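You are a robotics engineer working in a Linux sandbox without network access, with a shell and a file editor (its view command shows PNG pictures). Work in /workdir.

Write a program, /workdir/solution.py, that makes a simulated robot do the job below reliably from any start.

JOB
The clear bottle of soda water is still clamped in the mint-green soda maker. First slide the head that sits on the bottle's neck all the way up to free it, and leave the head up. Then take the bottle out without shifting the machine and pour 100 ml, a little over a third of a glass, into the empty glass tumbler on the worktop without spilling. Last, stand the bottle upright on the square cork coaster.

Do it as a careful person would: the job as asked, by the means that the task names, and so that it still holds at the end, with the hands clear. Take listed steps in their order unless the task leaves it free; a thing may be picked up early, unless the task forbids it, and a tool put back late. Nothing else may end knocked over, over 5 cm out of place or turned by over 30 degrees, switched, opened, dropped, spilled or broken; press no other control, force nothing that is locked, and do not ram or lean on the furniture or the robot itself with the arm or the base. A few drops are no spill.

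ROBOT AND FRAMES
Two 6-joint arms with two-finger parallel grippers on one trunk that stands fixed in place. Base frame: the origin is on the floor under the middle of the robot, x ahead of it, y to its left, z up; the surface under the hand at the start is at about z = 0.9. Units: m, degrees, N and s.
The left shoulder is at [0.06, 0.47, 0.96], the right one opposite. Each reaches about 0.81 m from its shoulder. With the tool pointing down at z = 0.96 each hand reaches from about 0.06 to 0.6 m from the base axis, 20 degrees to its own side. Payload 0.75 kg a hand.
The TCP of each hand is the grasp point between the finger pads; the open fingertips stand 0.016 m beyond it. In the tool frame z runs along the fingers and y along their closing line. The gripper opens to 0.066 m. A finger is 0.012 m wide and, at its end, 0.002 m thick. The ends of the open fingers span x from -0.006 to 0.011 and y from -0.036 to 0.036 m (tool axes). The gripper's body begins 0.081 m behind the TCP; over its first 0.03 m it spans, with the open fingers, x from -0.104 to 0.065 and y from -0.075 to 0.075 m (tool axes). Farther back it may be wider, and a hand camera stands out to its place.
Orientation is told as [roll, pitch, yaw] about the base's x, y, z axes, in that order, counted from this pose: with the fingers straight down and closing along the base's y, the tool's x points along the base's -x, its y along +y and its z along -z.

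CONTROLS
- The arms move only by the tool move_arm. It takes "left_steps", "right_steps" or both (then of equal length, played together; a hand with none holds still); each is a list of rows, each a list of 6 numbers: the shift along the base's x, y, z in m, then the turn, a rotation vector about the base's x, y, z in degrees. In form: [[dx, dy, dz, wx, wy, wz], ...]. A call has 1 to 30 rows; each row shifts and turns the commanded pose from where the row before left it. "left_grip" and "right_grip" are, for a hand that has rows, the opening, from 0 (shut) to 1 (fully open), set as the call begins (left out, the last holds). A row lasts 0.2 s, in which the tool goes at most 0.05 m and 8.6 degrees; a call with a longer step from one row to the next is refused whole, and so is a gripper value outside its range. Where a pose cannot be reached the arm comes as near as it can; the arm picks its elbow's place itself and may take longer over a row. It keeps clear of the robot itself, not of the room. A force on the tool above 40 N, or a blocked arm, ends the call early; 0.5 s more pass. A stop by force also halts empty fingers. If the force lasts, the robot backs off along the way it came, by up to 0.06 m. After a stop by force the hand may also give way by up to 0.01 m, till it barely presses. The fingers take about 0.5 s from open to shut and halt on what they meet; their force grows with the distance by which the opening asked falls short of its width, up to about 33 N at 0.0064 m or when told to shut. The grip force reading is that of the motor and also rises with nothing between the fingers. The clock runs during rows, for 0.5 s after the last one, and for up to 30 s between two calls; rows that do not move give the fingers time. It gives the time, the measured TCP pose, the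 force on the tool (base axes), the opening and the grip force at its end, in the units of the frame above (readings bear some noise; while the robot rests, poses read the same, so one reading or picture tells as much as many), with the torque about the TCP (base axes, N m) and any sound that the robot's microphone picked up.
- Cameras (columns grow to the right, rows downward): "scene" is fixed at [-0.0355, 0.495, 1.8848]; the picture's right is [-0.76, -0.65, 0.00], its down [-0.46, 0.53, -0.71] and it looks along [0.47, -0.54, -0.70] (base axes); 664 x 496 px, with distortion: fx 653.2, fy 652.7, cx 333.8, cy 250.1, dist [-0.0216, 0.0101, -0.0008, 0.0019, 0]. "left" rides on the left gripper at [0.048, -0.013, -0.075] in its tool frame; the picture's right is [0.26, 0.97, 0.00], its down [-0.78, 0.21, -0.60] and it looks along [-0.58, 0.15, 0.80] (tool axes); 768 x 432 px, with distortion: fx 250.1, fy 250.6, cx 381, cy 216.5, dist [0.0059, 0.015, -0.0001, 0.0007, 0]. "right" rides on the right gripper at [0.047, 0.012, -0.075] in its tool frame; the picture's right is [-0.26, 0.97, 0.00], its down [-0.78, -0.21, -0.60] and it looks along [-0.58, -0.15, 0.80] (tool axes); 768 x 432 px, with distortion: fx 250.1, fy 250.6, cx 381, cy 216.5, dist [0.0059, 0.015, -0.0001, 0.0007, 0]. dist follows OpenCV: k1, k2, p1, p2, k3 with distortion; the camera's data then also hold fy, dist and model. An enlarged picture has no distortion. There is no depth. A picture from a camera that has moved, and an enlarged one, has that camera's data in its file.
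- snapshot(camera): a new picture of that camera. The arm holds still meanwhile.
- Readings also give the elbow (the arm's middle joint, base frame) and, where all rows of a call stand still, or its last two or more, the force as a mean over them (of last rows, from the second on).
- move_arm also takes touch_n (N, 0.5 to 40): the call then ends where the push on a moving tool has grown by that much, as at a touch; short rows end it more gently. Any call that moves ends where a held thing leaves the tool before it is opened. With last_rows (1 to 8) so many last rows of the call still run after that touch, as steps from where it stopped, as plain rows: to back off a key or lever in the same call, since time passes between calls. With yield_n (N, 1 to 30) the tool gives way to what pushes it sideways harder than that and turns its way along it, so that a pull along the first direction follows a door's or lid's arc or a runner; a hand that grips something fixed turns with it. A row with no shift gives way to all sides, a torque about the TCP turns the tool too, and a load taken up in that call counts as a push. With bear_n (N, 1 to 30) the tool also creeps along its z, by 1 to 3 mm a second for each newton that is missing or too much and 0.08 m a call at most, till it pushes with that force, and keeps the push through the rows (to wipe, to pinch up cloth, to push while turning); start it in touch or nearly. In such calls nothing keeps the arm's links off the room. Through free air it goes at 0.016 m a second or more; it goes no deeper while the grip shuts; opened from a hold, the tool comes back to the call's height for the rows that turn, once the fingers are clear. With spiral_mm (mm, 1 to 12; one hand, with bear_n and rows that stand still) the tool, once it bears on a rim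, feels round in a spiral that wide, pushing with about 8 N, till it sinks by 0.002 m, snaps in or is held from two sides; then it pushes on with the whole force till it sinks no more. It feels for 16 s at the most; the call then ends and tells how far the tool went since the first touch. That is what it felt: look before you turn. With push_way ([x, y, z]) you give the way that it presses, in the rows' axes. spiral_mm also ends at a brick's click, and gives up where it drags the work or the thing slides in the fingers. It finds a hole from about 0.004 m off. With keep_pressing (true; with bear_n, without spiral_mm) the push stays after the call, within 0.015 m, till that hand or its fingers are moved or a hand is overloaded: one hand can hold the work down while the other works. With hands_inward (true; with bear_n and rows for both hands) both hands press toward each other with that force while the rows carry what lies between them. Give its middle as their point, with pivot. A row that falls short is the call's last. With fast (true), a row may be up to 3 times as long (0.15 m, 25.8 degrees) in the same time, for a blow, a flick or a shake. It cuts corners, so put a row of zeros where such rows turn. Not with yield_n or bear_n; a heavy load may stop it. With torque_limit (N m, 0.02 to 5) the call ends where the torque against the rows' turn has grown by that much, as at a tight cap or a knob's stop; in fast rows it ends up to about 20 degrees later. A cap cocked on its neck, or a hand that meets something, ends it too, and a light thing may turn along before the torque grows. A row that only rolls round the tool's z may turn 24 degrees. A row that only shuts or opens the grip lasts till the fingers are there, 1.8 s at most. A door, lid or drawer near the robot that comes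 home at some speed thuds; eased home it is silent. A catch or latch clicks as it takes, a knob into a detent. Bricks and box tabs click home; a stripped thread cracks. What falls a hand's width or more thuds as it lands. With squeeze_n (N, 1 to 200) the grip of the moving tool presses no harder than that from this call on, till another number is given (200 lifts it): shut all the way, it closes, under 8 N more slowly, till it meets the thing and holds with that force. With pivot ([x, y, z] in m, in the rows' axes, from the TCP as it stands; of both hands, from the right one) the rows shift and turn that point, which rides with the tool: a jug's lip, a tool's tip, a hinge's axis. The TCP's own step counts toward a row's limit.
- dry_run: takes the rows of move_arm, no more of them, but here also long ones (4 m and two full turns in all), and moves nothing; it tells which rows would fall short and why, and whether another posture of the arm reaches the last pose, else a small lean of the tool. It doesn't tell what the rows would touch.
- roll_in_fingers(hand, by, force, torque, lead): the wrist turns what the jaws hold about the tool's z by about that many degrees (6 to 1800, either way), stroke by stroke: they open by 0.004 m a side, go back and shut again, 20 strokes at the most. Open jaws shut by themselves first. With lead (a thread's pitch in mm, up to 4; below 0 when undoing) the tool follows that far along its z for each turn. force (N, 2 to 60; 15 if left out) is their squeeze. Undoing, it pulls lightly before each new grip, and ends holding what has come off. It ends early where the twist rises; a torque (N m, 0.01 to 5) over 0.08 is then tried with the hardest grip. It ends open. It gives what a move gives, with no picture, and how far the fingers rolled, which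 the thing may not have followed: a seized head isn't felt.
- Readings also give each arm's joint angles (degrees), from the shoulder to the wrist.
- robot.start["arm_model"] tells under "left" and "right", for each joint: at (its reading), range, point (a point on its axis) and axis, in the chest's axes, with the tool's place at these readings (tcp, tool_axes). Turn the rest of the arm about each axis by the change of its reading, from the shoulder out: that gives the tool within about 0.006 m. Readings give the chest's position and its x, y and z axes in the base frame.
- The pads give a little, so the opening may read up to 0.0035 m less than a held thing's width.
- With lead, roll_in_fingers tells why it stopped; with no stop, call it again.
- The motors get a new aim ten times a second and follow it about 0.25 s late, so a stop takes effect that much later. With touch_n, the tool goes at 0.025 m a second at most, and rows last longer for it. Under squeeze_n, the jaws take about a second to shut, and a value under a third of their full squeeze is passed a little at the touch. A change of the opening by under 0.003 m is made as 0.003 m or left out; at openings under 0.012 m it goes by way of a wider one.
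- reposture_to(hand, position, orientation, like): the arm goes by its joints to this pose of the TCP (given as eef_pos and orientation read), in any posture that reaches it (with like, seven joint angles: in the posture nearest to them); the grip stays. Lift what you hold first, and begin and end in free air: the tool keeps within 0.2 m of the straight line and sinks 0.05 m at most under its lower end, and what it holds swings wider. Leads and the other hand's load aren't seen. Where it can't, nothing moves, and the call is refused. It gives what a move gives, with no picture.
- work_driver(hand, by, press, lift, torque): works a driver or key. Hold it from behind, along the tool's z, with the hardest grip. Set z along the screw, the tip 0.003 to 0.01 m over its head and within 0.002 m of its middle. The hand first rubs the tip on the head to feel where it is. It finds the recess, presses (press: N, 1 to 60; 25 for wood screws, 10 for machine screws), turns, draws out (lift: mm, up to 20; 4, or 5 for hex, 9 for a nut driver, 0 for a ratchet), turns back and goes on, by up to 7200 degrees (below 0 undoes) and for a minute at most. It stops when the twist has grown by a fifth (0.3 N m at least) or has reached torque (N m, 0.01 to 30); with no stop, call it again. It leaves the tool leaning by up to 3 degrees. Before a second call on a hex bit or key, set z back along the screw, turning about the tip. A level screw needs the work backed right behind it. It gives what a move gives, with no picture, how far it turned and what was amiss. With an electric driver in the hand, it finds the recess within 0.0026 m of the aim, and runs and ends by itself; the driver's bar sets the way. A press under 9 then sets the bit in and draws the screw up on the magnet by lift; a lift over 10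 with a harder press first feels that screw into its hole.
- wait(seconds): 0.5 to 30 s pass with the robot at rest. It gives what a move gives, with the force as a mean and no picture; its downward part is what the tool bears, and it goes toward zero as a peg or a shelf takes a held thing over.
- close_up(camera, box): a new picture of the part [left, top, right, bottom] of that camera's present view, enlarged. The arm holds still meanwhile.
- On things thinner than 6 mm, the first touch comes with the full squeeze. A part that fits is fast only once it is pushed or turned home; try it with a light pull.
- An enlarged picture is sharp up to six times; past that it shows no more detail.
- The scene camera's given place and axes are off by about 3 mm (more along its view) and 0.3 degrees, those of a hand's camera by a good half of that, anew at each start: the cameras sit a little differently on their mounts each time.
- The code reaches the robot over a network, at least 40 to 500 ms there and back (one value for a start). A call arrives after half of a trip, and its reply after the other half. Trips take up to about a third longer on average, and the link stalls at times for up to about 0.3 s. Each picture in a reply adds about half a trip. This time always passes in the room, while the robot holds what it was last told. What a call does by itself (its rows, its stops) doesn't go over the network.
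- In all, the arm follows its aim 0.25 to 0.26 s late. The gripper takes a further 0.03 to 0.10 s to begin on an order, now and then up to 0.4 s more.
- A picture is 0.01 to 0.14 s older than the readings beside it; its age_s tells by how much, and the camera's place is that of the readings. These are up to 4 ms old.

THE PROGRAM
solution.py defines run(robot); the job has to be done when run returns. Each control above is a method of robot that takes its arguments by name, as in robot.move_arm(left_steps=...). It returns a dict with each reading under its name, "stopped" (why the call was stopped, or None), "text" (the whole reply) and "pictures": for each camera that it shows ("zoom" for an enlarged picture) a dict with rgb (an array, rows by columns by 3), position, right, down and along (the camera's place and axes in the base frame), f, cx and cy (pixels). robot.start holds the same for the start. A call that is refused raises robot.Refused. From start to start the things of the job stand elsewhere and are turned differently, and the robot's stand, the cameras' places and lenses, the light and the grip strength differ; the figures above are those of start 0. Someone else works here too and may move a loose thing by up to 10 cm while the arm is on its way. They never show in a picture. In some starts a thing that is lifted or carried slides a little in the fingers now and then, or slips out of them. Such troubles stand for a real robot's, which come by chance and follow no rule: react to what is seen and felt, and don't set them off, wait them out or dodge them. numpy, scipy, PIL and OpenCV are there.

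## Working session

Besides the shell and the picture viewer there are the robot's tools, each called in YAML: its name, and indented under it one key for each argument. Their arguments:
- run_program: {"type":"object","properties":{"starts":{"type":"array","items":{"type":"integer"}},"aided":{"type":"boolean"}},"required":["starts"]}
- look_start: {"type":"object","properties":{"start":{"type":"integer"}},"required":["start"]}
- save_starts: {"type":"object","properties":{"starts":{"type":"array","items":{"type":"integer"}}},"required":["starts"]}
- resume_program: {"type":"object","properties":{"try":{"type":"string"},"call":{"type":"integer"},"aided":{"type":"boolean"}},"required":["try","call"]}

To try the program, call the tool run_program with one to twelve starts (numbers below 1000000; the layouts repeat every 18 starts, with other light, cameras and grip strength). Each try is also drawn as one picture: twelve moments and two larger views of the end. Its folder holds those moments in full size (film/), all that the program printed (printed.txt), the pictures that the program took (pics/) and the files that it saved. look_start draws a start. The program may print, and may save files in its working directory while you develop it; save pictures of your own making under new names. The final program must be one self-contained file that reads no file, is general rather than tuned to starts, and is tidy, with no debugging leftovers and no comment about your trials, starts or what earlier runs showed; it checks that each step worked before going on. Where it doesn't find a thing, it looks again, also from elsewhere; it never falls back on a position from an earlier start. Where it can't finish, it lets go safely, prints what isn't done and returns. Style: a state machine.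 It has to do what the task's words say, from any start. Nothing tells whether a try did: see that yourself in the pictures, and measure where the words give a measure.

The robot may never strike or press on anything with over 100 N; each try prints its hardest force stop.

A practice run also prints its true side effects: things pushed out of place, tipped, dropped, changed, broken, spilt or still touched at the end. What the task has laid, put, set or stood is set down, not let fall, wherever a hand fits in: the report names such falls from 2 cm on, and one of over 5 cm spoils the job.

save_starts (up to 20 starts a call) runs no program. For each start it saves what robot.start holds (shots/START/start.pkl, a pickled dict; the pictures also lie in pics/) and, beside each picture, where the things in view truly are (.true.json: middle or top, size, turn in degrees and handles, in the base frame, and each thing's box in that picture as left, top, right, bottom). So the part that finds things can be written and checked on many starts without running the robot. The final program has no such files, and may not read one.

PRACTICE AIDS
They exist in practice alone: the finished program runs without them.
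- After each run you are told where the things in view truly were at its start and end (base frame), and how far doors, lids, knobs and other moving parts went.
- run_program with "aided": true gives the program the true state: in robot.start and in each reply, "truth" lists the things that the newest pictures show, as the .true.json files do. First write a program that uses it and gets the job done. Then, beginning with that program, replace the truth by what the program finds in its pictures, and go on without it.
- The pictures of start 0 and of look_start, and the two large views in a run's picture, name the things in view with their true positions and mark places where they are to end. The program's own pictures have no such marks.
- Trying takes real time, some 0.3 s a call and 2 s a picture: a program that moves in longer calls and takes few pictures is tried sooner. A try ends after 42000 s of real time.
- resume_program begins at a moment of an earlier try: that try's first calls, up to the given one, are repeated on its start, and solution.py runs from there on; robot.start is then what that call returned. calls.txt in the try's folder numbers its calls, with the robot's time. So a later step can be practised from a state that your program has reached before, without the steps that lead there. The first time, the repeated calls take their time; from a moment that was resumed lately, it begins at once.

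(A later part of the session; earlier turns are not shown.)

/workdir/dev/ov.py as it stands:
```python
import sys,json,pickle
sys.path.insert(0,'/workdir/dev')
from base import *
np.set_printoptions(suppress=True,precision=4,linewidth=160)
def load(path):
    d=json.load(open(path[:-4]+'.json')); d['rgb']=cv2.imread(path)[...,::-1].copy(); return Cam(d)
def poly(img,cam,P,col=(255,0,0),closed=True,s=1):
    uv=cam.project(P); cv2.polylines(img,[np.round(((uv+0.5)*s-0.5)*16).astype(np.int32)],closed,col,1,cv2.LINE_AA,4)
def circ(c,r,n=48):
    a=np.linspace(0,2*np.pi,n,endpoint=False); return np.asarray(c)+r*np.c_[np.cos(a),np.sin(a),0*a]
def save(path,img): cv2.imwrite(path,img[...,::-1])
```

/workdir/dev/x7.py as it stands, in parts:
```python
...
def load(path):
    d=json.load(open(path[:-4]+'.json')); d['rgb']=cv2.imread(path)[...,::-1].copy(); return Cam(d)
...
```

```bash
cd /workdir && cat dev/job.py
```

```text
PORTION = 100.0             # ml
FIRST_TILT = 72.0           # degrees; no water runs yet, and from here on the wrist alone tilts the bottle
LAST_TILT = 105.0           # degrees; the bottle is empty
YIELD = 20.0                # ml that leave the bottle for each degree of tilt
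LEAST_LIP = {'left': 0.007, 'right': 0.009}      # how far the mouth has to stand above the TCP, to carry and to pour
WORKTOP_EDGE = -0.205       # in the machine's frame
MOST_MISHAPS, MOST_STEPS = 8, 50
WRIST = np.array([0, 0, 0, 1, 1, 1])
HOMES = {'left': (np.array([0.28, 0.29, 1.17]), tool_axes(-20, 25, 180)),
         'right': (np.array([0.33, -0.33, 1.19]), tool_axes(0, 30, 180))}


def level_posture(arm, point, swing):
    """A rough posture for a level hand at this point, turned outward from the arm's own bearing."""
    azimuth = arm.bearing(point) - arm.sign * swing / 2
    return np.array([-azimuth, 0, 110, -120, 50, -50.0]) if arm.sign > 0 else np.array([azimuth, 0, 110, 115, -60, 60.0])


class Job:
    """The state machine. Each state is a method that does one step, checks it and names the next state."""

    def __init__(self, robot):
        self.robot = robot
        self.left, self.right = Arm(robot, 'left'), Arm(robot, 'right')
        self.cast = colour_cast(robot.start['pictures']['scene'])
        self.scene = Cam(robot.start['pictures']['scene'], self.cast)
        self.worktop = self.machine = self.tumbler = self.coaster = None
        self.views = []
        self.bottle = None                  # its foot, while it stands outside the machine
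        self.holder = self.hold = None      # the arm that has the bottle, and how
        self.azimuth = 0.0                  # of the hand that pours
        self.tilt = self.furthest = FIRST_TILT
        self.poured = 0.0
        self.felt = None                    # how far the left finger felt the head rise
        self.at_machine = self.head_up = self.taken_out = self.filled = self.placed = False
        self.mishaps = self.regrips = 0

    # Looking

    def zoom(self, point, half):
        """An enlarged scene picture that reaches so far above and below this point."""
        return Cam(self.robot.close_up(camera='scene', box=box_around(self.scene, point, half))['pictures']['zoom'], self.cast)

    def overlook(self, arm):
        """A picture of the worktop from this free hand, which nods at its home for it."""
        p, R = HOMES[arm.side]
        self.go_home(arm)
        arm.go((p, turn(np.cross(UP, R[:, 2]), 25) @ R))
        cam = arm.look(self.worktop)
        arm.go((p, R))
        return cam

    def pictures_of(self, point, hands):
        """Pictures of this place from above and from these hands; then, if those do not do, from elsewhere."""
        yield [self.zoom(point + 0.05 * UP, 0.16)] + [arm.look(self.worktop) for arm in hands]
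        cams = [arm.look(self.worktop) if arm is self.holder else self.overlook(arm) for arm in (self.left, self.right)]
        yield cams + [self.zoom(point + 0.05 * UP, 0.2)]

    def places(self, near=None):
        """Spots of the worktop where a loose thing can stand, all or those near a point."""
        spots = self.machine.at(lattice((-0.22, -0.75, 0), (0.1, 0.1, 0), 0.005))
        local = self.machine.local(spots)
        keep = (local[:, 0] < BASE[0][0] - 0.025) | (local[:, 1] < BASE[0][1] - 0.025)
        return spots[keep if near is None else keep & (np.linalg.norm((spots - near)[:, :2], axis=1) < 0.15)]

    def locate(self, name, near, hands=(), needed=True):
        """Where the tumbler, the coaster or the standing bottle is now; unless a sight is needed, a hidden one keeps its place."""
        for cams in self.pictures_of(near, hands):
            keep_cams(self, name, cams, near, self.places(near))
            if name == 'coaster':
                place, quality = find_coaster(cams, self.places(near))
            elif name == 'bottle':
                place, quality = find_vessel_again(cams, BOTTLE, self.places(near), near, self.tumbler + TUMBLER_POINTS)
            else:
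                bottle = self.bottle + BOTTLE_POINTS if self.holder is None else self.hold.points(self.holder.pose())
                place, quality = find_vessel_again(cams, TUMBLER, self.places(near), near, bottle)
            note('locate', name, len(cams), place, round(quality, 2), place is not None and ((place - near) * 1000).round(1))
            if quality > 0.6:
                return place
            if quality > 0.3 and apart(place, near) < 0.008:
                return (place + near) / 2
        if needed:
            raise Halt(f'the {name} is not to be seen')
        return near

    def head_lift(self):
        """How far the head stands above its lowest place, or None if that cannot be seen."""
        cams = [self.zoom(self.machine.at([0, -0.05, 0.27]), 0.12), self.left.look(self.worktop)]
        guesses = [Machine(*self.machine.pose[:3], lift) for lift in np.linspace(0, HEAD_TRAVEL, 5)]
        fits = [fit_machine(cams, guess, free=(0, 1, 2, 3)) for guess in guesses]
        machine, agreeing = max(fits, key=lambda fit: fit[1][2])
        note('head_lift', machine.pose, agreeing, [(round(m.lift, 4), a[2]) for m, a in fits])
        return machine.lift if agreeing[2] >= 15 and agreeing[1] >= 20 else None

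    def sight_mouth(self, arm, hold):
        """Bring the hold up to date by the height of the mouth between the fingers; tells whether that shows."""
        (p, R), before = arm.pose(), hold.mouth()
        highest = before[0] + (0.003 if hold.seen else 0.006)
        mouth, quality = find_mouth(arm.close_up_of(p + R @ [0.012, 0, 0], 0.025), (p, R), before, highest)
        note('mouth', (mouth * 1000).round(1), round(quality, 2), (before * 1000).round(1), arm.gap)
        if quality < 0.23:
            return False
        hold.foot = hold.foot + (mouth[0] - before[0]) * hold.axes[:, 2]
        return True

    def foot_in_machine(self, cams):
        """Where the bottle stands in the machine: in its seat, or on the seat's ring after a slip; None if it is not seen there."""
        seat = self.machine.at([0, 0, SEAT_HEIGHT])
        seated, well_seated = fit_vessel(cams, BOTTLE, seat)
        perched, well_perched = fit_vessel(cams, BOTTLE, self.machine.at([-0.028, 0, RING_HEIGHT]))
        note('seat', seated, well_seated, perched, well_perched)
        if well_perched > max(well_seated + 0.05, 0.4) and apart(perched, seat) > 0.015:
            return perched
        return seat if well_seated > 0.3 and apart(seated, seat) < 0.015 else None

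    # Planning

    def room(self, points):
        """How far these points are from the machine and from the row of appliances that begins beside it."""
        local = self.machine.local(points)
        beside = np.maximum.reduce([0.025 - local[:, 0], local[:, 1] + 0.2, local[:, 2] - 0.25])
        return min(machine_distance(points, self.machine), beside.min())

    def clearance(self, pose, hold=None):
        """How far the hand, and the bottle in it, are from the things on the worktop."""
        points = hand_points(pose, hold)
        vessels = [(self.tumbler, TUMBLER)] + ([] if self.bottle is None else [(self.bottle, BOTTLE)])
        return min(self.room(points), *(cylinder_distance(points, foot, *shape.max(0)) for foot, shape in vessels))

    def rounds(self, begin, goal):
        """Ways round the tumbler that keep the bottle low over the worktop."""
        first, last = (self.hold.foot_at(pose) for pose in (begin, goal))
        spin = np.radians(rotvec(goal[1] @ begin[1].T))
        for height, side in itertools.product((0.02, 0.049), (180, 0)):
            feet = np.array([self.tumbler + 0.1 * heading(side + angle) + height * UP for angle in (-45, 0, 45)])
            shares = (feet[:, 1] - first[1]) / (last[1] - first[1] + 1e-9)
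            if self.machine.local(feet)[:, 0].min() > WORKTOP_EDGE:
                yield [self.hold.pose(feet[i], Rot.from_rotvec(shares[i] * spin).as_matrix() @ begin[1])
                       for i in np.argsort(shares) if 0 < shares[i] < 1]

    def travel(self, arm, goal):
        """Joint angles along the lowest way to this pose that keeps clear, or None."""
        begin, hold = arm.pose(), self.hold if arm is self.holder else None
        margin = min(0.02, self.clearance(begin, hold) - 0.003, self.clearance(goal, hold) - 0.003)
        lowest = 0 if hold is None else TABLE_Z + 0.015 - hold.foot[0]
        clear = np.r_[begin[0][:2], max(begin[0][2], lowest)], begin[1]
        ways = [[]] + ([] if hold is None else list(self.rounds(clear, goal)))
        for height, back in itertools.product(TABLE_Z + np.array([0, 0.245, 0.305]), (0, 0.03, 0.06, 0.09, 0.12)):
            ways.append([(np.r_[max(p[0] - back, min(p[0], 0.305)), p[1], max(p[2], height)], R) for p, R in (clear, goal)])
        for elbow, way in itertools.product((56, 48, 30), ways):
            path = arm.path([clear, *way, goal])
            if path is None or min(q[2] for q in path) < min(elbow, path[0][2] - 3, path[-1][2] - 3):
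                continue
            if all(self.clearance(arm.pose(q), hold) >= margin for q in path):
                note('travel', arm.side, [w is way for w in ways].index(True), round(margin, 3), round(min(q[2] for q in path)), hold and (np.array([hold.foot_at(arm.pose(q)) - self.machine.origin for q in path]) * [-1, 0, 1]).max(0).round(3))
                return path
        return None

    def move(self, arm, goal, within=None):
        path = self.travel(arm, goal)
        if path is None:
            raise Halt(f'the {arm.side} hand finds no clear way')
        arm.follow(path)
        if within is not None:
            arm.settle(path[-1], within)

    def go_home(self, arm):
        if np.linalg.norm(arm.pose()[0] - HOMES[arm.side][0]) > 0.02:
            self.move(arm, HOMES[arm.side])

    def neck_pose(self, arm, foot):
        """How well, and in which pose, this arm best holds the neck of a bottle that stands there; None if it cannot."""
        options = []
        for swing in range(20, 61, 10):
            R = tool_axes(arm.bearing(foot) + arm.sign * swing, 0, 180)
            pose = foot + GRIP_HEIGHT * UP - GRIP_SHORT * R[:, 2], R
            q = arm.solve(*pose, level_posture(arm, foot, swing))
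            if q is not None and q[2] > 35 and self.clearance(pose) > 0.006:
                options.append((min(self.clearance(pose), 0.025) - abs(swing - 30) * 1e-4 - max(72 - q[2], 0) * 1e-3, pose))
        return max(options, key=lambda option: option[0], default=(-1, None))

    def parking_place(self, urgent):
        """A bare spot of the worktop for the bottle: one that both arms reach with ease or, if it is urgent, a near one."""
        arms, here = [self.holder] if urgent else [self.left, self.right], self.hold.foot_at(self.holder.pose())
        options = []
        for local in itertools.product((-0.145, -0.125, -0.1), np.arange(-0.5, 0, 0.015), (0,)):
            foot = self.machine.at(local)
            room = min(apart(foot, self.tumbler) - 0.072, apart(foot, self.coaster) - 0.09, self.room(foot + BOTTLE_POINTS))
            bare = self.worktop.bare(foot, 0.05)
            if room > 0.012 and bare > 0.8:
                ease = sum(self.neck_pose(arm, foot)[0] for arm in arms)
                far = 0.3 * apart(foot, here) if urgent else 0.02 * abs(foot[1])
                options.append((ease + min(room, 0.03) + 0.1 * (bare - 1) - far, foot))
        merit, foot = max(options, key=lambda option: option[0], default=(-1, None))
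        if merit < -0.5:
            raise Halt('there is no free place to stand the bottle')
        return foot

    def steadying_posture(self):
        """The right arm's posture, elbow and wrist well bent, with its fingertips on the column's top beside the gas button."""
        tip = self.machine.at([-0.0295, -0.139, 0.335])
        axes = [tool_axes(self.right.bearing(tip), dip, 166) for dip in range(20, -12, -2)]
        postures = [self.right.solve(tip - 0.016 * R[:, 2], R, np.array([50, 40, 50, 0, 30, 160.0])) for R in axes]
        postures = [q for q in postures if q is not None and q[2] > 19]
        if not postures:
            raise Halt('the right hand cannot reach the machine to steady it')
        return max(postures, key=lambda q: min(q[2], 2 * q[4], 40))

    def steadying_outlook(self):
        """The right hand's position, axes and rough posture a little short of the column."""
        q = self.steadying_posture()
        p, R = self.right.pose(q)
        dip = max(np.degrees(np.arcsin(-R[2, 2])), 10)
        return p - 0.09 * R[:, 2] + 0.02 * UP, tool_axes(self.right.bearing(p), dip, 166), q

    def pouring_pose(self, azimuth, tilt):
        """The tool pose with the bottle tilted so far to the left, its neck coming down over the tumbler's rim."""
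        tilts = (0, 30, 55, FIRST_TILT)
        before, above = np.interp(tilt, tilts, (0.106, 0.084, 0.043, 0.026)), np.interp(tilt, tilts, (0.09, 0.081, 0.062, 0.044))
        neck = self.tumbler + (TUMBLER[-1, 0] + above) * UP - before * heading(azimuth + 90)
        return self.hold.pose(neck, turn(heading(azimuth), -tilt) @ tool_axes(azimuth, 0, 180), NECK_HEIGHT * UP)

    def pouring_azimuths(self):
        """The directions in which the right hand can pour, those with more room and a bent elbow first."""
        right, options = self.right, []
        for azimuth in range(-40, 51, 10):
            swing = right.bearing(self.tumbler) - azimuth
            poses = [self.pouring_pose(azimuth, tilt) for tilt in (0, 30, 55, FIRST_TILT, LAST_TILT)]
            seed = right.solve(*poses[0], level_posture(right, poses[0][0], swing)) if swing > 20 else None
            path = None if seed is None else right.path(poses[1:], seed=seed, spin=8)
            if path is not None and -92 < min(q[4] for q in path) and max(q[4] for q in path) < -12:
                room = min(self.room(hand_points(right.pose(q), self.hold)) for q in path)
                if room > 0.008:
                    options.append((min(room, 0.025) - 4e-4 * max(60 - min(q[2] for q in path), 0) - 1e-4 * abs(azimuth), azimuth))
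        note('azimuths', [(round(merit, 4), azimuth) for merit, azimuth in sorted(options, reverse=True)])
        return [azimuth for _, azimuth in sorted(options, reverse=True)]

    def watch_tumbler(self):
        """Put the left hand where its camera sees the tumbler from the side, past the right hand."""
        height, reach = 0.17, 0.26
        for azimuth in (-35, -25, -45, -15, -55, -5, -65):
            R = tool_axes(azimuth, np.degrees(np.arctan2(height - 0.03, reach)) - 17, 180)
            eye = self.tumbler + height * UP - reach * heading(azimuth)
            if azimuth < self.azimuth - 22 and machine_distance(np.linspace(eye, self.tumbler, 20), self.machine) > 0.028:
                path = self.travel(self.left, (eye - R @ [0.048, -0.013, -0.075], R))
                if path is not None and path[-1][4] > 15:
                    note('watch', azimuth, path[-1].round())
< truncated lines 250-385 >
        arm.follow(path, free=False)
        log(arm, 'touch', *pose)
        arm.bear(path[-1], 0, arm.way, 4)
        self.release()
        log(arm, 'open', *pose)

    def hover(self, foot):
        """Carry the bottle to just above this place; tells the tool's axes there."""
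        _, pose = self.neck_pose(self.holder, foot)
        if pose is None:
            raise Halt(f'the {self.holder.side} hand does not reach the place for the bottle')
        self.move(self.holder, self.hold.pose(foot + 0.018 * UP, pose[1]), within=0.002)
        log(self.holder, 'hover')
        return pose[1]

    def set_down(self, foot, axes):
        arm = self.holder
        self.held_well()
        self.let_go(foot, axes)
        self.bottle = foot
        p, R = arm.pose()
        arm.go((p + 0.06 * UP - 0.02 * R[:, 2], R), step=0.015)
        self.go_home(arm)

    def tilt_to(self, tilt, rate, rest=0):
        change, self.tilt = tilt - self.tilt, tilt
        self.right.roll(-change, rate, rest)

    def glimpse(self):
        return self.left.close_up_of(self.tumbler + 0.06 * UP, 0.075)

    def trickle(self, gauge):
        """Tilt on in steps, so that the flow dies down as the level in the tumbler nears the portion."""
        gain, flowing, gap = 0.0, False, self.right.gap
        while self.poured + 0.15 * gain < PORTION - 3.5:
            if self.tilt > LAST_TILT:
                raise Halt('no more water comes')
            if abs(self.right.gap - gap) > 0.003:
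                raise Halt('the bottle has moved in the fingers')
            wanted = np.clip(0.55 * (PORTION - self.poured), 4, 30)
            self.tilt_to(self.tilt + np.clip(gain / YIELD + (wanted - gain) / 12, 0, 2.5), 1.0, 4)
            self.furthest, cam = self.tilt, gauge.steadied(self.glimpse())
            seen = gauge.read(cam, self.poured - 6, self.poured + 65)
            gain = wanted * flowing if seen is None else max(seen - self.poured, 0)
            self.poured = self.poured + gain if seen is None else seen
            flowing |= gauge.stirred(cam) or gain > 3
            log(self.right, 'tilt %.2f seen %s poured %.1f' % (self.tilt, seen and round(seen, 1), self.poured))
            if seen is None and flowing and self.poured > PORTION - 25:
                return

    # States

    def survey(self):
        """Find the things, and calibrate both arms against the worktop as the scene camera sees it."""
        left, right = self.left, self.right
        aside = np.array([-0.01, -0.02, 0.01]) * self.mishaps
        left.assume(aside + [0.28, 0.17, 1.18], tool_axes(-25, 30, 180), [70, -19, 110, -52, 53, -115])
        first, self.scene = self.scene, Cam(self.robot.snapshot(camera='scene')['pictures']['scene'], self.cast)
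        self.machine = find_machine([self.scene, first]) or find_machine([self.scene]) or find_machine([first])
        if self.machine is None:
            raise Halt('the soda maker is not to be seen')
        right.assume(aside + [0.33, -0.26, 1.18], tool_axes(60, 28, 180), [17, -32, 117, 49, 53, 122])
        above = [first, self.scene] + [self.zoom(self.machine.at([-0.08, y, 0]), 0.16) for y in (-0.15, -0.42)]
        self.worktop = Worktop(above)
        near = [left.look(self.worktop), right.look(self.worktop)]
        left.assume(aside + [0.30, 0.05, 1.16], tool_axes(-30, 20, 230), [77, -4, 101, -69, 47, -160])
        near.append(left.look(self.worktop))
        left.assume(self.machine.at([-0.17, 0.03, 0.2]), tool_axes(-15, 3, 180), [55, -20, 140, -120, 45, -50])
        near.append(left.look(self.worktop))
        right.assume(aside + [0.33, -0.14, 1.2], tool_axes(25, 30, 90), [60, -15, 105, -40, 50, 130])
        near.append(right.look(self.worktop))
        note('calibration', left.errors[:6].round(1), right.errors[:6].round(1), [len(s[2]) for s in left.sightings], [len(s[2]) for s in right.sightings])
        if not left.sightings or not right.sightings:
            raise Halt("a hand's camera does not know the worktop again")
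        self.views = above + near
        self.machine, _ = fit_machine(self.views, self.machine)
        tumbler, clear = find_vessel([self.scene] + near, TUMBLER, self.places())
        coaster, plain = find_coaster([self.scene] + near, self.places())
        note('things', self.machine.pose, tumbler, round(clear, 2), coaster, round(plain, 2))
        if clear < 0.55 or plain < 0.55:
            raise Halt('the tumbler or the coaster is not to be seen')
        self.tumbler, self.coaster = tumbler, coaster
        return 'raise_head'

    def raise_head(self):
        """The right hand holds the light machine down while the left slides the head up."""
        self.felt = None
        self.steady_machine()
        self.felt = self.push_head_up()
        return 'check_head'

    def check_head(self):
        """Take both hands off the machine, and see how far the head has risen."""
        self.leave_machine()
        lifts = [lift for lift in (self.felt, self.head_lift()) if lift is not None]
        if not lifts:
            raise Halt("the machine's head is not to be seen")
        self.at_machine = False
        if min(lifts) < HEAD_TRAVEL - 0.005:
            self.machine = Machine(*self.machine.pose[:3], max(np.mean(lifts) - 0.003, 0))
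            raise Halt('the head is not all the way up')
        self.machine, self.head_up = Machine(*self.machine.pose[:3], HEAD_TRAVEL), True
        return 'take_out'

    def take_out(self):
        """The left hand lifts the bottle by its neck out of the seat and draws it forward."""
        left, right = self.left, self.right
        if right.q[3] < 45:
            home = right.solve(*HOMES['right'], np.array([45, 0, 110, 110, -60, 90.0]))
            right.glide(np.r_[(right.q[:3] + home[:3]) / 2, 0, -15, right.q[5]], step=0.03, spin=5)
            right.glide(home, step=0.04, spin=7, grip=1.0)
            right.look(self.worktop)
        neck = self.machine.at([0, 0, SEAT_HEIGHT + GRIP_HEIGHT])
        R = tool_axes(max(self.machine.pose[2] - 15, left.bearing(neck) + 20), 0, 180)
        ahead = R[:, 2]
        left.go((neck - 0.11 * ahead, R), within=0.002)
        cams = [left.look(self.worktop), self.zoom(neck, 0.17)]
        self.machine, agreeing = fit_machine(cams, self.machine)
        note('machine', self.machine.pose, agreeing)
        if agreeing.sum() < 40:
            raise Halt('the soda maker is not where it stood')
        foot = self.foot_in_machine(cams)
        if foot is None:
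            foot = self.machine.at([0, 0, SEAT_HEIGHT])
        self.pick(left, (foot + GRIP_HEIGHT * UP, R), foot, 0.019)
        ways = [(left.pose()[0] - length * ahead, R) for length in (0.135, 0.11, 0.085)]
        left.go(max(ways, key=lambda pose: min(self.clearance(pose, self.hold), 0.012)), step=0.0125)
        log(left, 'out')
        self.taken_out = True
        return 'park'

    def park(self):
        """Stand the bottle on a free spot, for the right hand to take it."""
        self.go_home(self.right if self.holder is self.left else self.left)
        self.tumbler = self.locate('tumbler', self.tumbler, needed=False)
        self.coaster = self.locate('coaster', self.coaster, needed=False)
        foot = self.parking_place(urgent=not self.held_well())
        note('park', foot)
        self.set_down(foot, self.hover(foot))
        return 'pick_up'

    def pick_up(self):
        """Take the standing bottle by its neck, with the right hand if that reaches it."""
        if not self.taken_out and self.foot_in_machine([self.zoom(self.machine.at([0, 0, 0.1]), 0.17)]) is not None:
            self.bottle = None
            return 'take_out'
        self.bottle = self.locate('bottle', self.bottle, needed=False)
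        self.tumbler = self.locate('tumbler', self.tumbler, needed=False)
        arm = self.right if self.neck_pose(self.right, self.bottle)[1] is not None else self.left
        _, pose = self.neck_pose(arm, self.bottle)
        if pose is None:
            raise Halt('no hand reaches the bottle')
        p, R = pose
        self.move(arm, (p + 0.05 * UP - 0.05 * R[:, 2], R), within=0.003)
        before, self.bottle = self.bottle, self.locate('bottle', self.bottle, [arm])
        if apart(before, self.bottle) > 0.015 or np.linalg.norm(arm.pose()[0] - p) > 0.1:
            raise Halt('the bottle is not where it stood')
        foot = np.r_[self.bottle[:2], TABLE_Z + COASTER_HEIGHT * (apart(self.bottle, self.coaster) < COASTER_SIDE / 2)]
        p = foot + GRIP_HEIGHT * UP - GRIP_SHORT * R[:, 2]
        arm.go((p - 0.03 * R[:, 2] + 0.003 * UP, R), step=0.015)
        self.pick(arm, (p, R), foot, 0.02)
        self.taken_out = True
        return self.next_state()

    def aim(self):
        """Bring the upright bottle beside the tumbler, and the left camera to where it sees the level."""
        self.go_home(self.left)
        self.tumbler = self.locate('tumbler', self.tumbler, needed=False)
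        for self.azimuth in self.pouring_azimuths():
            path = self.travel(self.right, self.pouring_pose(self.azimuth, 0))
            if path is not None:
                break
        else:
            raise Halt('the right hand cannot bring the bottle over the tumbler')
        self.right.follow(path)
        log(self.right, 'beside', *self.pouring_pose(self.azimuth, 0))
        if not self.held_well() and self.regrips < 2:
            self.regrips += 1
            return 'park'
        self.watch_tumbler()
        before, self.tumbler = self.tumbler, self.locate('tumbler', self.tumbler, [self.left])
        if apart(before, self.tumbler) > 0.015 or apart(self.left.pose()[0], HOMES['left'][0]) < 0.02:
            raise Halt('the tumbler is not where it stood')
        return 'pour'

    def pour(self):
        """Pour while the left camera reads the level; check it at rest, and top up if it falls short."""
        right = self.right
        try:
            self.tilt = FIRST_TILT
            right.go(*[self.pouring_pose(self.azimuth, tilt) for tilt in (30, 55, FIRST_TILT)], spin=4, within=0.003)
            log(right, 'tilted', *self.pouring_pose(self.azimuth, FIRST_TILT))
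            gauge = Gauge(self.glimpse(), self.tumbler)
            note('gauge', ((gauge.foot - self.tumbler) * 1000).round(1), round(gauge.quality, 2))
            keep_gauge(self, gauge)
            if gauge.quality < 0.2:
                raise Halt('the tumbler does not show under the bottle')
            self.furthest -= 5
            for _ in range(3):
                if self.furthest - 1.5 > self.tilt:
                    self.tilt_to(self.furthest - 1.5, 1.5)
                self.trickle(gauge)
                self.tilt_to(self.tilt - 7, 3.0, 8)
                self.poured = gauge.read(gauge.steadied(self.glimpse()), self.poured - 50, self.poured + 50) or self.poured
                log(right, 'at rest %.1f' % self.poured)
                if self.poured > PORTION - 8:
                    break
            self.filled = True
        finally:
            if right.gap > 0.02:
                self.tilt_to(FIRST_TILT, 3.0)
                right.go(*[self.pouring_pose(self.azimuth, tilt) for tilt in (55, 30, 0)], spin=4)
                log(right, 'upright')
        return 'stand'

    def stand(self):
        """Stand the bottle on the coaster."""
        self.go_home(self.left)
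        self.coaster = self.locate('coaster', self.coaster, needed=False)
        axes = self.hover(self.coaster)
        before, self.coaster = self.coaster, self.locate('coaster', self.coaster, needed=False)
        if apart(before, self.coaster) > 0.008:
            raise Halt('the coaster is not where it lay')
        self.set_down(self.coaster, axes)
        return 'check'

    def check(self):
        """With both hands away, see that the bottle stands upright on the coaster."""
        self.bottle = self.locate('bottle', self.bottle, [self.right])
        peeping = self.locate('coaster', self.coaster, [self.right], needed=False)
        if apart(peeping, self.coaster) > 0.03:
            self.coaster = peeping
        if apart(self.bottle, self.coaster) > 0.02:
            raise Halt('the bottle does not stand on the coaster')
        self.placed = True
        return None

    def after_mishap(self):
        self.mishaps += 1
        return 'recover' if self.mishaps <= MOST_MISHAPS else 'give_up' if self.mishaps <= MOST_MISHAPS + 2 else None

    def next_state(self):
        if self.coaster is None:
            return 'survey'
        if not self.head_up:
            return 'check_head' if self.at_machine else 'raise_head'
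        if self.holder is None:
            return 'take_out' if self.bottle is None else 'pick_up'
        if self.holder is self.left:
            return 'park'
        return 'stand' if self.filled else 'aim'

    def recover(self):
        """After a mishap: see whether the bottle is still held, and draw the empty hands back."""
        arm = self.holder
        if arm is not None:
            arm.grip(0.0, 3)
            if arm.gap < 0.02:
                foot = np.r_[self.hold.foot_at(arm.pose())[:2], TABLE_Z]
                self.bottle = foot if apart(foot, self.machine.origin) > 0.03 else None
                self.release()
            elif arm.q[2] < 70:
                arm.fold()
        if self.head_up:
            for arm in (self.left, self.right):
                if arm is not self.holder and arm.q[4] * arm.sign > 0:
                    self.draw_back(arm)
        return self.next_state()

    def draw_back(self, arm):
        """Open this hand, back it away from the bottle and take it home."""
        arm.grip(1.0, 5)
        p, R = arm.pose()
        if apart(p, self.machine.origin if self.bottle is None else self.bottle) < 0.06:
            arm.go((p - 0.07 * R[:, 2], R), step=0.015)
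        self.go_home(arm)

    def give_up(self):
        """Stand the bottle down where that is safe, and leave it."""
        self.recover()
        if self.at_machine:
            self.leave_machine()
        if self.holder is not None:
            self.coaster = self.locate('coaster', self.coaster, needed=False)
            reached = self.neck_pose(self.holder, self.coaster)[1] is not None
            foot = self.coaster if reached else self.parking_place(urgent=True)
            self.set_down(foot, self.hover(foot))
        return None

    def report(self):
        measured = self.filled and abs(self.poured - PORTION) < 15
        steps = {'the head is not up': self.head_up,
                 'the bottle is not out of the machine': self.taken_out,
                 f'the tumbler holds {self.poured:.0f} ml instead of {PORTION:.0f}': measured,
                 'the bottle was not seen standing on the coaster': self.placed}
        missing = [text for text, done in steps.items() if not done]
        print('Not done: ' + '; '.join(missing) + '.' if missing else f'Done, with {self.poured:.0f} ml in the tumbler.')
```

```bash
cd /workdir && cat dev/lib.py dev/dbg.py dev/main.py dev/build.sh; ls runs/040_start2012 runs/040_start2012/film; ls runs/040_start2012/pics | tail -30; tail -60 runs/040_start2012/calls.txt
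```

```text
import sys,glob,os; sys.path.insert(0,'/workdir/dev')
from ov import *
for f in ('reg','mach','shape','glass','find','arm'): exec(open(f'/workdir/dev/{f}.py').read())
def cam(d): c=Cam.__new__(Cam); c.__dict__.update(d); return c
def from_rpy(rpy): return Rot.from_euler('xyz', rpy, degrees=True).as_matrix() @ TOOL_DOWN
import pickle,os
T0=os.times().elapsed
np.set_printoptions(suppress=True,precision=4,linewidth=200)
def log(A,tag,p=None,R=None):
    r=A.robot.last; F=np.array(r.get(A.side+'_mean force',r[A.side+'_contact_force']),float)
    tp,tR=A.pose(); s=f"{tag}: t={r['time_s']} p={tp.round(4)}"
    if p is not None: s+=f" err={((tp-p)*1000).round(1)}"
    if R is not None: s+=f" rot={rotvec(tR@R.T).round(1)}"
    s+=f" q={A.q.round(0)} gap={A.gap} F={F.round(0)}"
    for t in r.get('truth',[]):
        if t['name']=='soda bottle': s+=f" B={t['centre']} tilt={t['tilt']}"
        if t['name']=='tumbler': s+=f" T={t['centre'][:2]}"
        if t['name']=='soda maker head': s+=f" head={t['now']} {t['centre'][:2]}"
    note(s)
def note(*a):
    with open('log.txt','a') as f: print(*a,file=f)
TRUTH={}
def keep_gauge(job,gauge): pickle.dump((job.robot.n,vars(gauge),job.tumbler),open(f'gauge_{job.robot.n}.pkl','wb'))
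def keep_cams(job,name,cams,near,places): pickle.dump((name,[vars(c) for c in cams],near,places,dict(TRUTH)),open(f'cams_{job.robot.n}_{name}.pkl','wb'))
class Counted:
    def __init__(self,robot,n=0): self._r=robot; self.n=n; self.start=robot.start; self.Refused=robot.Refused; self.last=robot.start
    def __getattr__(self,k):
        f=getattr(self._r,k)
        def g(**kw):
            self.n+=1; r=f(**kw)
            if k=='move_arm': self.last=r
            if 'truth' in r: TRUTH.update({t['name']:t for t in r['truth']})
            return r
        return g
def keep(job,state):
    r=job.robot; job.robot=job.left.robot=job.right.robot=None
    views=job.views
    if state not in ('raise_head',): job.views=[]
    def plain(o):
        if isinstance(o,(Job,Arm,Kin,Cam,Worktop,Machine,Hold)): return ('obj',type(o).__name__,{k:plain(v) for k,v in vars(o).items()})
        if isinstance(o,list): return [plain(v) for v in o]
        if isinstance(o,tuple): return tuple(plain(v) for v in o)
        return o
    holder=job.holder; job.holder=holder and holder.side
    pickle.dump((r.n,state,plain(job)),open(f'state_{r.n}_{state}.pkl','wb')); job.holder=holder; job.views=views
    job.robot=job.left.robot=job.right.robot=r; note('==',state,'call',r.n,'wall',round(os.times().elapsed-T0))
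def restore(path,robot):
    n,state,d=pickle.load(open(path,'rb'))
    def build(o):
        if isinstance(o,tuple) and len(o)==3 and isinstance(o[0],str) and o[0]=='obj':
            c=globals()[o[1]]; x=c.__new__(c); x.__dict__.update({k:build(v) for k,v in o[2].items()}); return x
        if isinstance(o,list): return [build(v) for v in o]
        if isinstance(o,tuple): return tuple(build(v) for v in o)
        return o
    Job.cast=Arm.cast=1.0; Job.regrips=0; Hold.seen=True; Hold.gap=0.034; job=build(d); job.robot=job.left.robot=job.right.robot=robot and Counted(robot,n); job.holder=job.holder and getattr(job,job.holder)
    return job,state


def run(robot):
    job, state, steps = Job(robot), 'survey', 0
    while state is not None:
        steps += 1
        try:
            state = getattr(job, state if steps <= MOST_STEPS else 'give_up')()
        except (Halt, robot.Refused, ValueError, cv2.error) as mishap:
            print(f'{state}: {mishap}')
            state = job.after_mishap()
    job.report()
cd /workdir/dev; cat base.py reg.py mach.py shape.py glass.py find.py arm.py dbg.py job.py $1 > ../solution.py
runs/040_start2012:
calls.txt
film
film.png
pics
printed.txt
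solution.py

runs/040_start2012/film:
00_0s.png
01_14s.png
02_38s.png
03_49s.png
04_69s.png
05_86s.png
06_106s.png
07_129s.png
08_157s.png
09_174s.png
10_206s.png
11_242s.png
127_zoom.json
127_zoom.png
129_zoom.json
129_zoom.png
131_zoom.json
131_zoom.png
133_zoom.json
133_zoom.png
136_zoom.json
136_zoom.png
138_zoom.json
138_zoom.png
140_zoom.json
140_zoom.png
142_zoom.json
142_zoom.png
147_zoom.json
147_zoom.png
149_zoom.json
149_zoom.png
150_zoom.json
150_zoom.png
157_zoom.json
157_zoom.png
158_right.json
158_right.png
159_zoom.json
159_zoom.png
160_right.json
160_right.png
72 152.5 s close_up
73 156.8 s move_arm
74 157.8 s move_arm
75 157.9 s close_up
76 158.0 s snapshot
77 161.3 s move_arm
78 163.3 s move_arm
79 164.3 s move_arm
80 165.3 s move_arm
81 166.2 s move_arm
82 168.4 s move_arm
83 168.5 s close_up
84 171.0 s move_arm
85 171.2 s close_up
86 171.8 s close_up
87 174.2 s move_arm
88 174.3 s close_up
89 178.1 s move_arm
90 178.2 s close_up
91 178.3 s snapshot
92 184.5 s move_arm
93 184.6 s close_up
94 187.5 s move_arm
95 187.6 s close_up
96 190.3 s move_arm
97 190.4 s close_up
98 193.1 s move_arm
99 193.1 s close_up
100 195.8 s move_arm
101 195.9 s close_up
102 198.6 s move_arm
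103 198.7 s close_up
104 201.4 s move_arm
105 201.5 s close_up
106 204.2 s move_arm
107 204.3 s close_up
108 206.2 s move_arm
109 206.2 s close_up
110 208.9 s move_arm
111 209.0 s close_up
112 210.7 s move_arm
113 210.8 s close_up
114 214.3 s move_arm
115 214.4 s close_up
116 216.6 s move_arm
117 221.6 s move_arm
118 225.0 s move_arm
119 225.1 s close_up
120 228.3 s move_arm
121 228.3 s close_up
122 228.6 s close_up
123 231.2 s move_arm
124 232.6 s move_arm
125 235.2 s move_arm
126 237.5 s move_arm
127 240.5 s move_arm
128 240.6 s close_up
129 240.7 s snapshot
130 242.1 s close_up
131 242.3 s snapshot
```

```bash
cd /workdir && cat dev/mont.py; for s in 2012 2022 2019 2016; do ls runs/040_start$s/pics | tail -16 | grep png | tr '\n' ' '; echo; done; python3 dev/mont.py m.png 3 0.8 runs/040_start2012/pics/14[279]_zoom.png runs/040_start2012/pics/150_zoom.png runs/040_start2012/pics/157_zoom.png runs/040_start2012/pics/160_right.png; python3 -c "
from PIL import Image; print(Image.open('/workdir/m.png').size, Image.open('/workdir/runs/040_start2012/film.png').size)"
```

```text
import sys,glob
from PIL import Image
out,cols,scale=sys.argv[1],int(sys.argv[2]),float(sys.argv[3])
fs=[f for a in sys.argv[4:] for f in sorted(glob.glob(a))]
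ims=[Image.open(f).convert('RGB') for f in fs]
ims=[i.resize((int(i.width*scale),int(i.height*scale)),Image.LANCZOS) for i in ims]
w,h=max(i.width for i in ims),max(i.height for i in ims)
W=Image.new('RGB',(w*cols,h*((len(ims)+cols-1)//cols)))
for j,i in enumerate(ims): W.paste(i,(w*(j%cols),h*(j//cols)))
W.save(out); print(len(fs),W.size)
142_zoom.png 147_zoom.png 149_zoom.png 150_zoom.png 157_zoom.png 158_right.png 159_zoom.png 160_right.png 
197_right.png 198_zoom.png 201_zoom.png 202_zoom.png 209_zoom.png 210_right.png 211_zoom.png 212_right.png 
154_zoom.png 159_zoom.png 161_zoom.png 162_zoom.png 169_zoom.png 170_right.png 171_zoom.png 172_right.png 
150_right.png 151_zoom.png 154_zoom.png 155_zoom.png 161_zoom.png 162_right.png 163_zoom.png 165_right.png 
6 (1842, 796)
(1842, 796) (1280, 1000)
```

View /workdir/m.png

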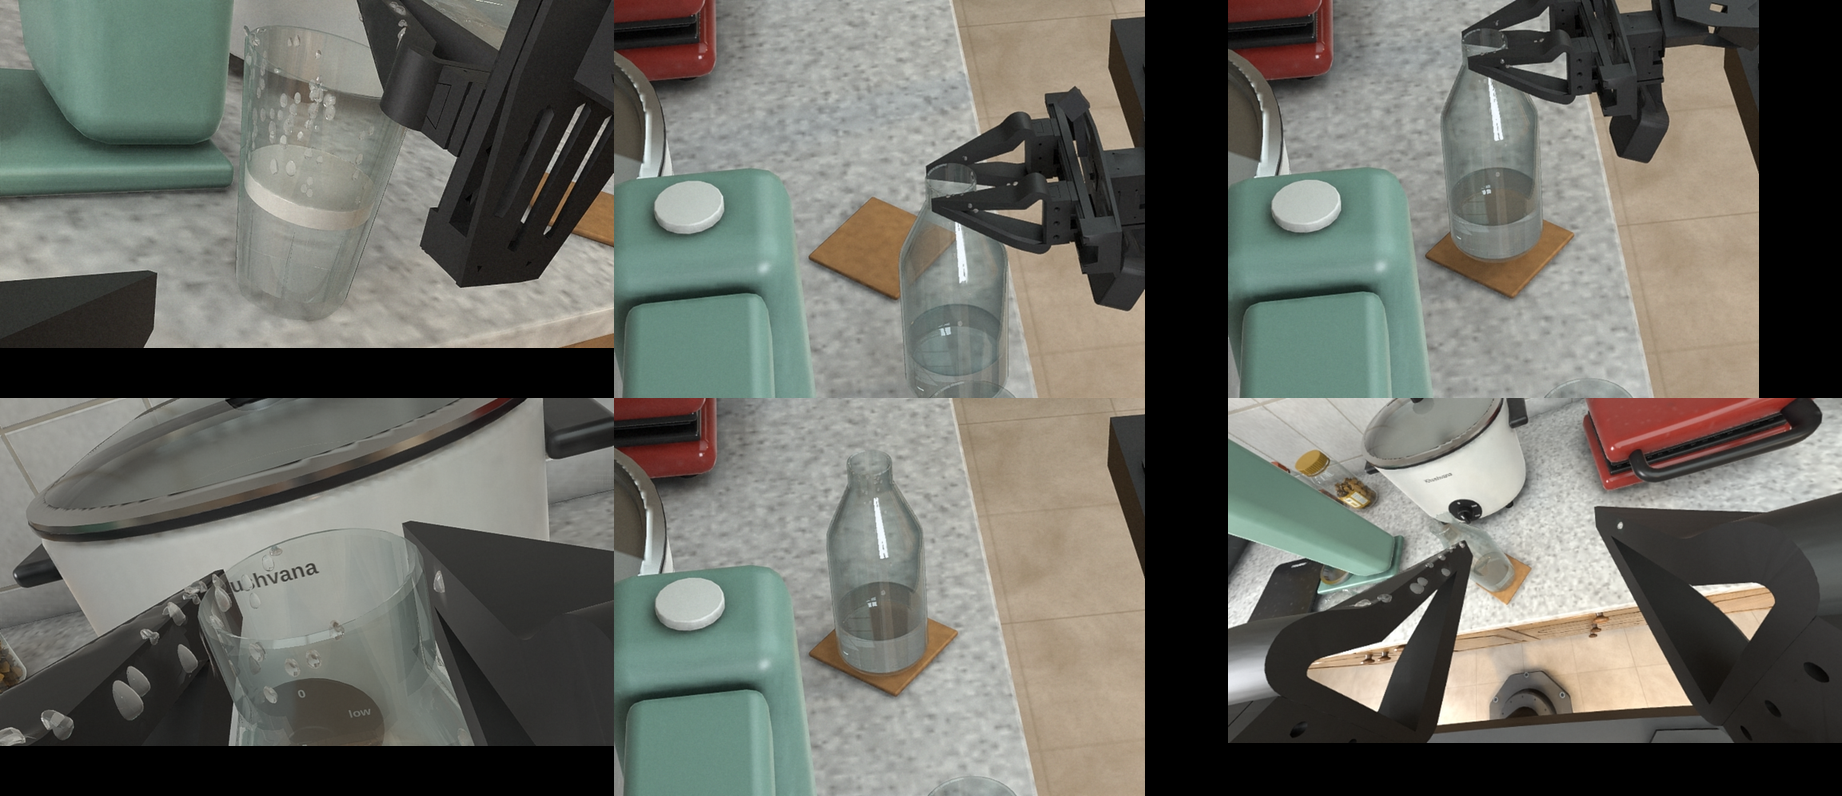

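```bash
cd /workdir && python3 - <<'E'
from PIL import Image
for s in (2012,2022,2019,2016):
    import glob
    print([ (f[-12:],Image.open(f).size) for f in sorted(glob.glob(f'runs/040_start{s}/film/*'))[-2:]])
E
```

```text
[('/10_206s.png', (640, 400)), ('/11_242s.png', (640, 400))]
[('/10_272s.png', (640, 400)), ('/11_312s.png', (640, 400))]
[('/10_230s.png', (640, 400)), ('/11_265s.png', (640, 400))]
[('/10_227s.png', (640, 400)), ('/11_255s.png', (640, 400))]
```

View /workdir/runs/040_start2012/film.png

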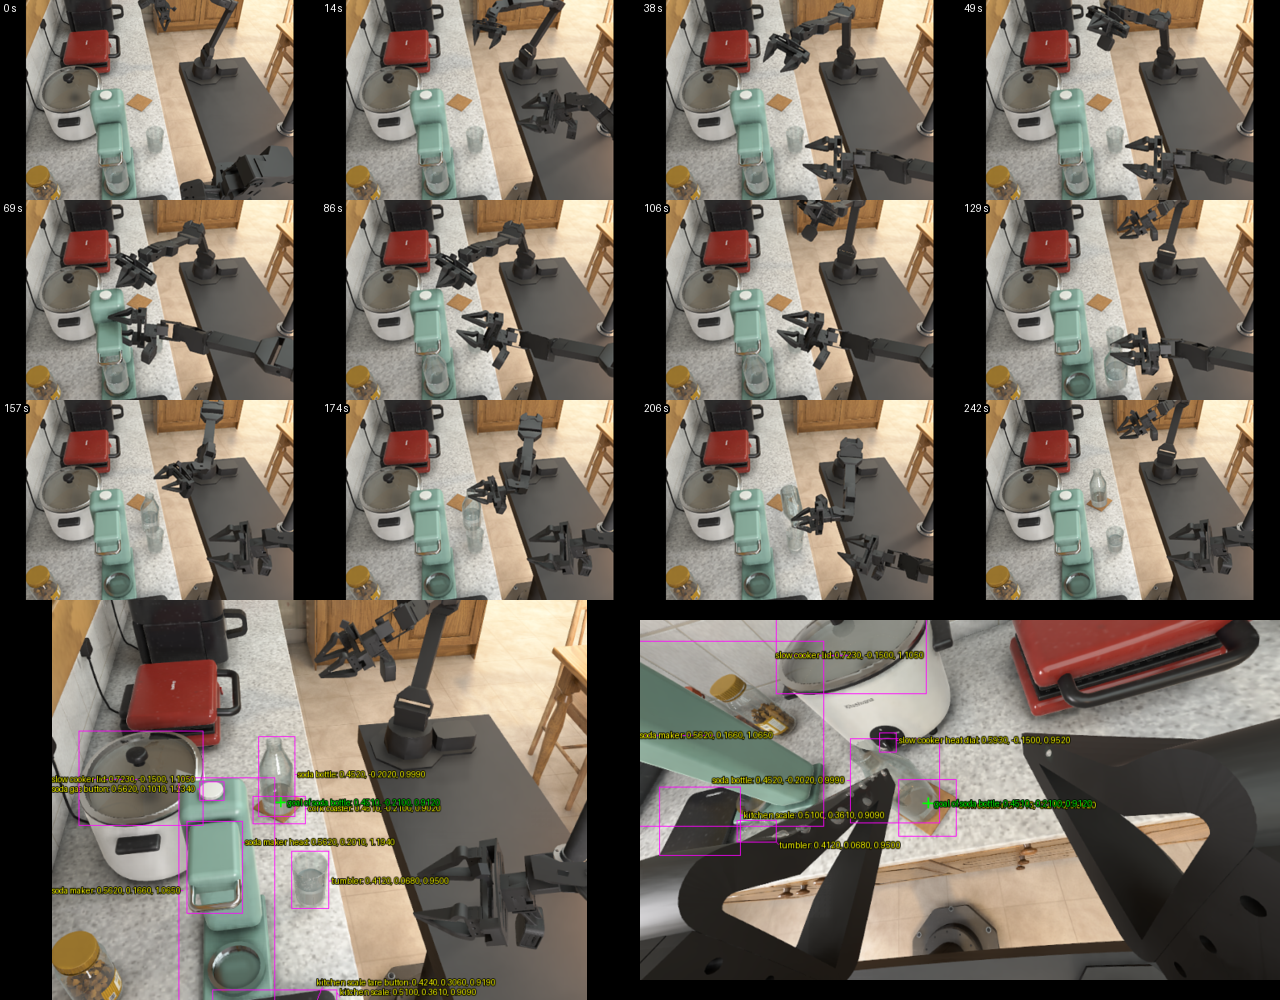

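```bash
cd /workdir && cat dev/shape.py | head -40; cat dev/ov.py | head -30; grep -n "def find_vessel" -A22 dev/find.py | head -80
```

```text
BOTTLE = np.array([(0.0, 0.0375), (0.118, 0.0375), (0.169, 0.0173), (0.189, 0.0173)])     # height, radius
TUMBLER = np.array([(0.0, 0.028), (0.1, 0.034)])
TUMBLER_INSIDE = np.array([(0.009, 0.0257), (0.1, 0.0308)])
NECK_HEIGHT = BOTTLE[2, 0]
LIP = 0.013                 # by how much the mouth stands above the TCP; more, and the fingers wedge on the shoulder
GRIP_HEIGHT = BOTTLE[-1, 0] - LIP
GRIP_SHORT = 0.005          # by how much the TCP stays short of the neck's axis, where the fingers are narrow
BOTTLE_WEIGHT = 3.2         # N
SEAT_HEIGHT = 0.016         # of the bottle's foot in the machine
RING_HEIGHT = 0.026         # of the ring round that seat
COASTER_SIDE, COASTER_HEIGHT = 0.09, 0.005


def ring(radius, count=24):
    angles = np.linspace(0, 2 * np.pi, count, endpoint=False)
    return radius * np.c_[np.cos(angles), np.sin(angles), np.zeros(count)]


def lattice(low, high, pitch=0.02):
    return np.array(list(itertools.product(*[np.linspace(a, b, int((b - a) / pitch) + 2) for a, b in zip(low, high)])))


HAND_POINTS = np.vstack([lattice((-0.04, -0.075, -0.115), (0.065, 0.075, -0.075)),
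                         lattice((-0.104, -0.04, -0.125), (-0.04, 0.04, -0.081)),
                         lattice((-0.045, -0.045, -0.24), (0.045, 0.045, -0.115), 0.03)])
BOTTLE_POINTS = np.vstack([ring(np.interp(h, *BOTTLE.T), 16) + h * UP for h in np.linspace(0, 0.189, 14)])
TUMBLER_POINTS = np.vstack([ring(radius) + height * UP for height, radius in TUMBLER])


def hand_points(pose, hold=None):
    """Points all over the hand in this pose, and over the bottle that it holds."""
    points = pose[0] + HAND_POINTS @ pose[1].T
    return points if hold is None else np.vstack([points, hold.points(pose)])


def cylinder_distance(points, foot, height, radius):
    d = points - foot
    out = np.c_[np.hypot(d[:, 0], d[:, 1]) - radius, d[:, 2] - height]
import sys,json,pickle
sys.path.insert(0,'/workdir/dev')
from base import *
np.set_printoptions(suppress=True,precision=4,linewidth=160)
def load(path):
    d=json.load(open(path[:-4]+'.json')); d['rgb']=cv2.imread(path)[...,::-1].copy(); return Cam(d)
def poly(img,cam,P,col=(255,0,0),closed=True,s=1):
    uv=cam.project(P); cv2.polylines(img,[np.round(((uv+0.5)*s-0.5)*16).astype(np.int32)],closed,col,1,cv2.LINE_AA,4)
def circ(c,r,n=48):
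    a=np.linspace(0,2*np.pi,n,endpoint=False); return np.asarray(c)+r*np.c_[np.cos(a),np.sin(a),0*a]
def save(path,img): cv2.imwrite(path,img[...,::-1])
27:def find_vessel(cams, profile, feet):
28-    """Near which of these feet a clear vessel stands, known by its dim and greenish outline; and how well that shows."""
29-    def scorer(gap):
30-        images = []
31-        for cam in cams:
32-            sigma = 0.6 * gap * cam.K[0, 0] / np.linalg.norm(feet.mean(0) - cam.pos)
33-            colours = np.log(balanced(cam) + 10)
34-            pale = ((np.ptp(colours, axis=2) < 0.15) & (colours.min(2) > 4.1)).astype(np.float32)
35-            pale = cv2.erode(pale, np.ones((5, 5), np.uint8))
36-            layers = colours[..., 0], colours[..., 0] - colours[..., 1], 1
37-            images.append([cv2.GaussianBlur(layer * pale, (0, 0), sigma) for layer in layers])
38-
39-        def score(places):
40-            votes, voters = 0, 0
41-            for cam, (red, warmth, pale) in zip(cams, images):
42-                chains = silhouettes(cam, places, profile)
43-                along = np.roll(chains, -1, 1) - np.roll(chains, 1, 1)
44-                normals = along[..., ::-1] * [-1, 1] / (np.linalg.norm(along, axis=2, keepdims=True) + 1e-9)
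45-                scale = cam.K[0, 0] / np.linalg.norm(places - cam.pos, axis=1)
46-                sides = chains + np.multiply.outer([-gap, gap], normals * scale[:, None, None])
47-                share = np.nan_to_num(pick(pale, sides)) + 1e-6
48-                dimmer, greener = (np.nan_to_num(np.diff(pick(image, sides) / share, axis=0)[0]) for image in (red, warmth))
49-                seen = (share.min(0) > 0.5) & (pick(pale, 0.7 * chains + 0.3 * chains.mean(1, keepdims=True)) > 0.5)
--
59:def find_vessel_again(cams, profile, feet, before, other):
60-    """The same for a vessel that was seen before, made exact by its edges; the other one, given by points, is left out."""
61-    rough, tint = find_vessel([blanked(cam, other) for cam in cams], profile, feet)
62-    foot, edges = max((fit_vessel(cams, profile, np.r_[guess[:2], before[2]]) for guess in (rough, before)), key=lambda fit: fit[1])
63-    return foot, edges + 0.5 * tint * (apart(foot, rough) < 0.02)
64-
65-
66-def find_coaster(cams, places):
67-    """Near which of these places the cork square lies, and how well its outline shows."""
68-    side = np.c_[np.ones(8), np.linspace(-0.8, 0.8, 8), np.zeros(8)]
69-    square = np.vstack([side @ turn(UP, angle).T for angle in (0, 90, 180, 270)])
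70-    places = places + COASTER_HEIGHT * UP
71-    views, likely = [], np.zeros(len(places), bool)
72-    for cam in cams:
73-        red, green, blue = np.moveaxis(np.log(balanced(cam)), 2, 0)
74-        cork = (np.clip((red - blue - 0.15) / 0.25, 0, 1) * (red - green < 0.42) * (red > 4)).astype(np.float32)
75-        pale = (np.clip((0.25 - np.abs(red - blue)) / 0.15, 0, 1) * (red > 4)).astype(np.float32)
76-        scale = cam.K[0, 0] / np.linalg.norm(places.mean(0) - cam.pos)
77-        views.append((cam, cork, pale, scale))
78-        likely |= pick(cv2.GaussianBlur(cork, (0, 0), 0.015 * scale), cam.project(places)) > 0.25
79-    if not likely.any():
80-        return None, 0.0
81-
```

```bash
cd /workdir && python3 - <<'E'
import glob,json
for s in (2012,2022):
    for f in sorted(glob.glob(f'runs/040_start{s}/pics/*_zoom.json')):
        j=json.load(open(f))
        if j['position'][2]>1.5: print(s,f[-13:-5],round(j['f']),round(j['cx']),round(j['cy']))
E
```

```text
2012 007_zoom 1616 473 -56
2012 008_zoom 1922 531 225
2012 062_zoom 1607 651 100
2012 071_zoom 1159 548 59
2012 080_zoom 1577 366 10
2012 081_zoom 1882 488 298
2012 092_zoom 1703 400 126
2012 093_zoom 1577 366 10
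2012 097_zoom 1703 400 127
2012 109_zoom 1572 367 11
2012 114_zoom 1577 366 10
2012 147_zoom 1882 488 298
2012 149_zoom 1874 490 296
2012 157_zoom 1874 487 296
2012 159_zoom 1874 487 296
2022 007_zoom 1723 392 -53
2022 008_zoom 1919 73 146
2022 065_zoom 1894 675 217
2022 076_zoom 1383 629 114
2022 098_zoom 1383 632 114
2022 122_zoom 1705 223 30
2022 123_zoom 1846 99 191
2022 134_zoom 1610 341 -64
2022 135_zoom 1700 223 29
2022 137_zoom 1619 337 -60
2022 150_zoom 1698 222 29
2022 156_zoom 1364 244 72
2022 161_zoom 1698 222 29
2022 193_zoom 1846 99 191
2022 198_zoom 1473 147 202
2022 201_zoom 1846 99 191
2022 209_zoom 1846 99 188
2022 211_zoom 1846 99 188
```

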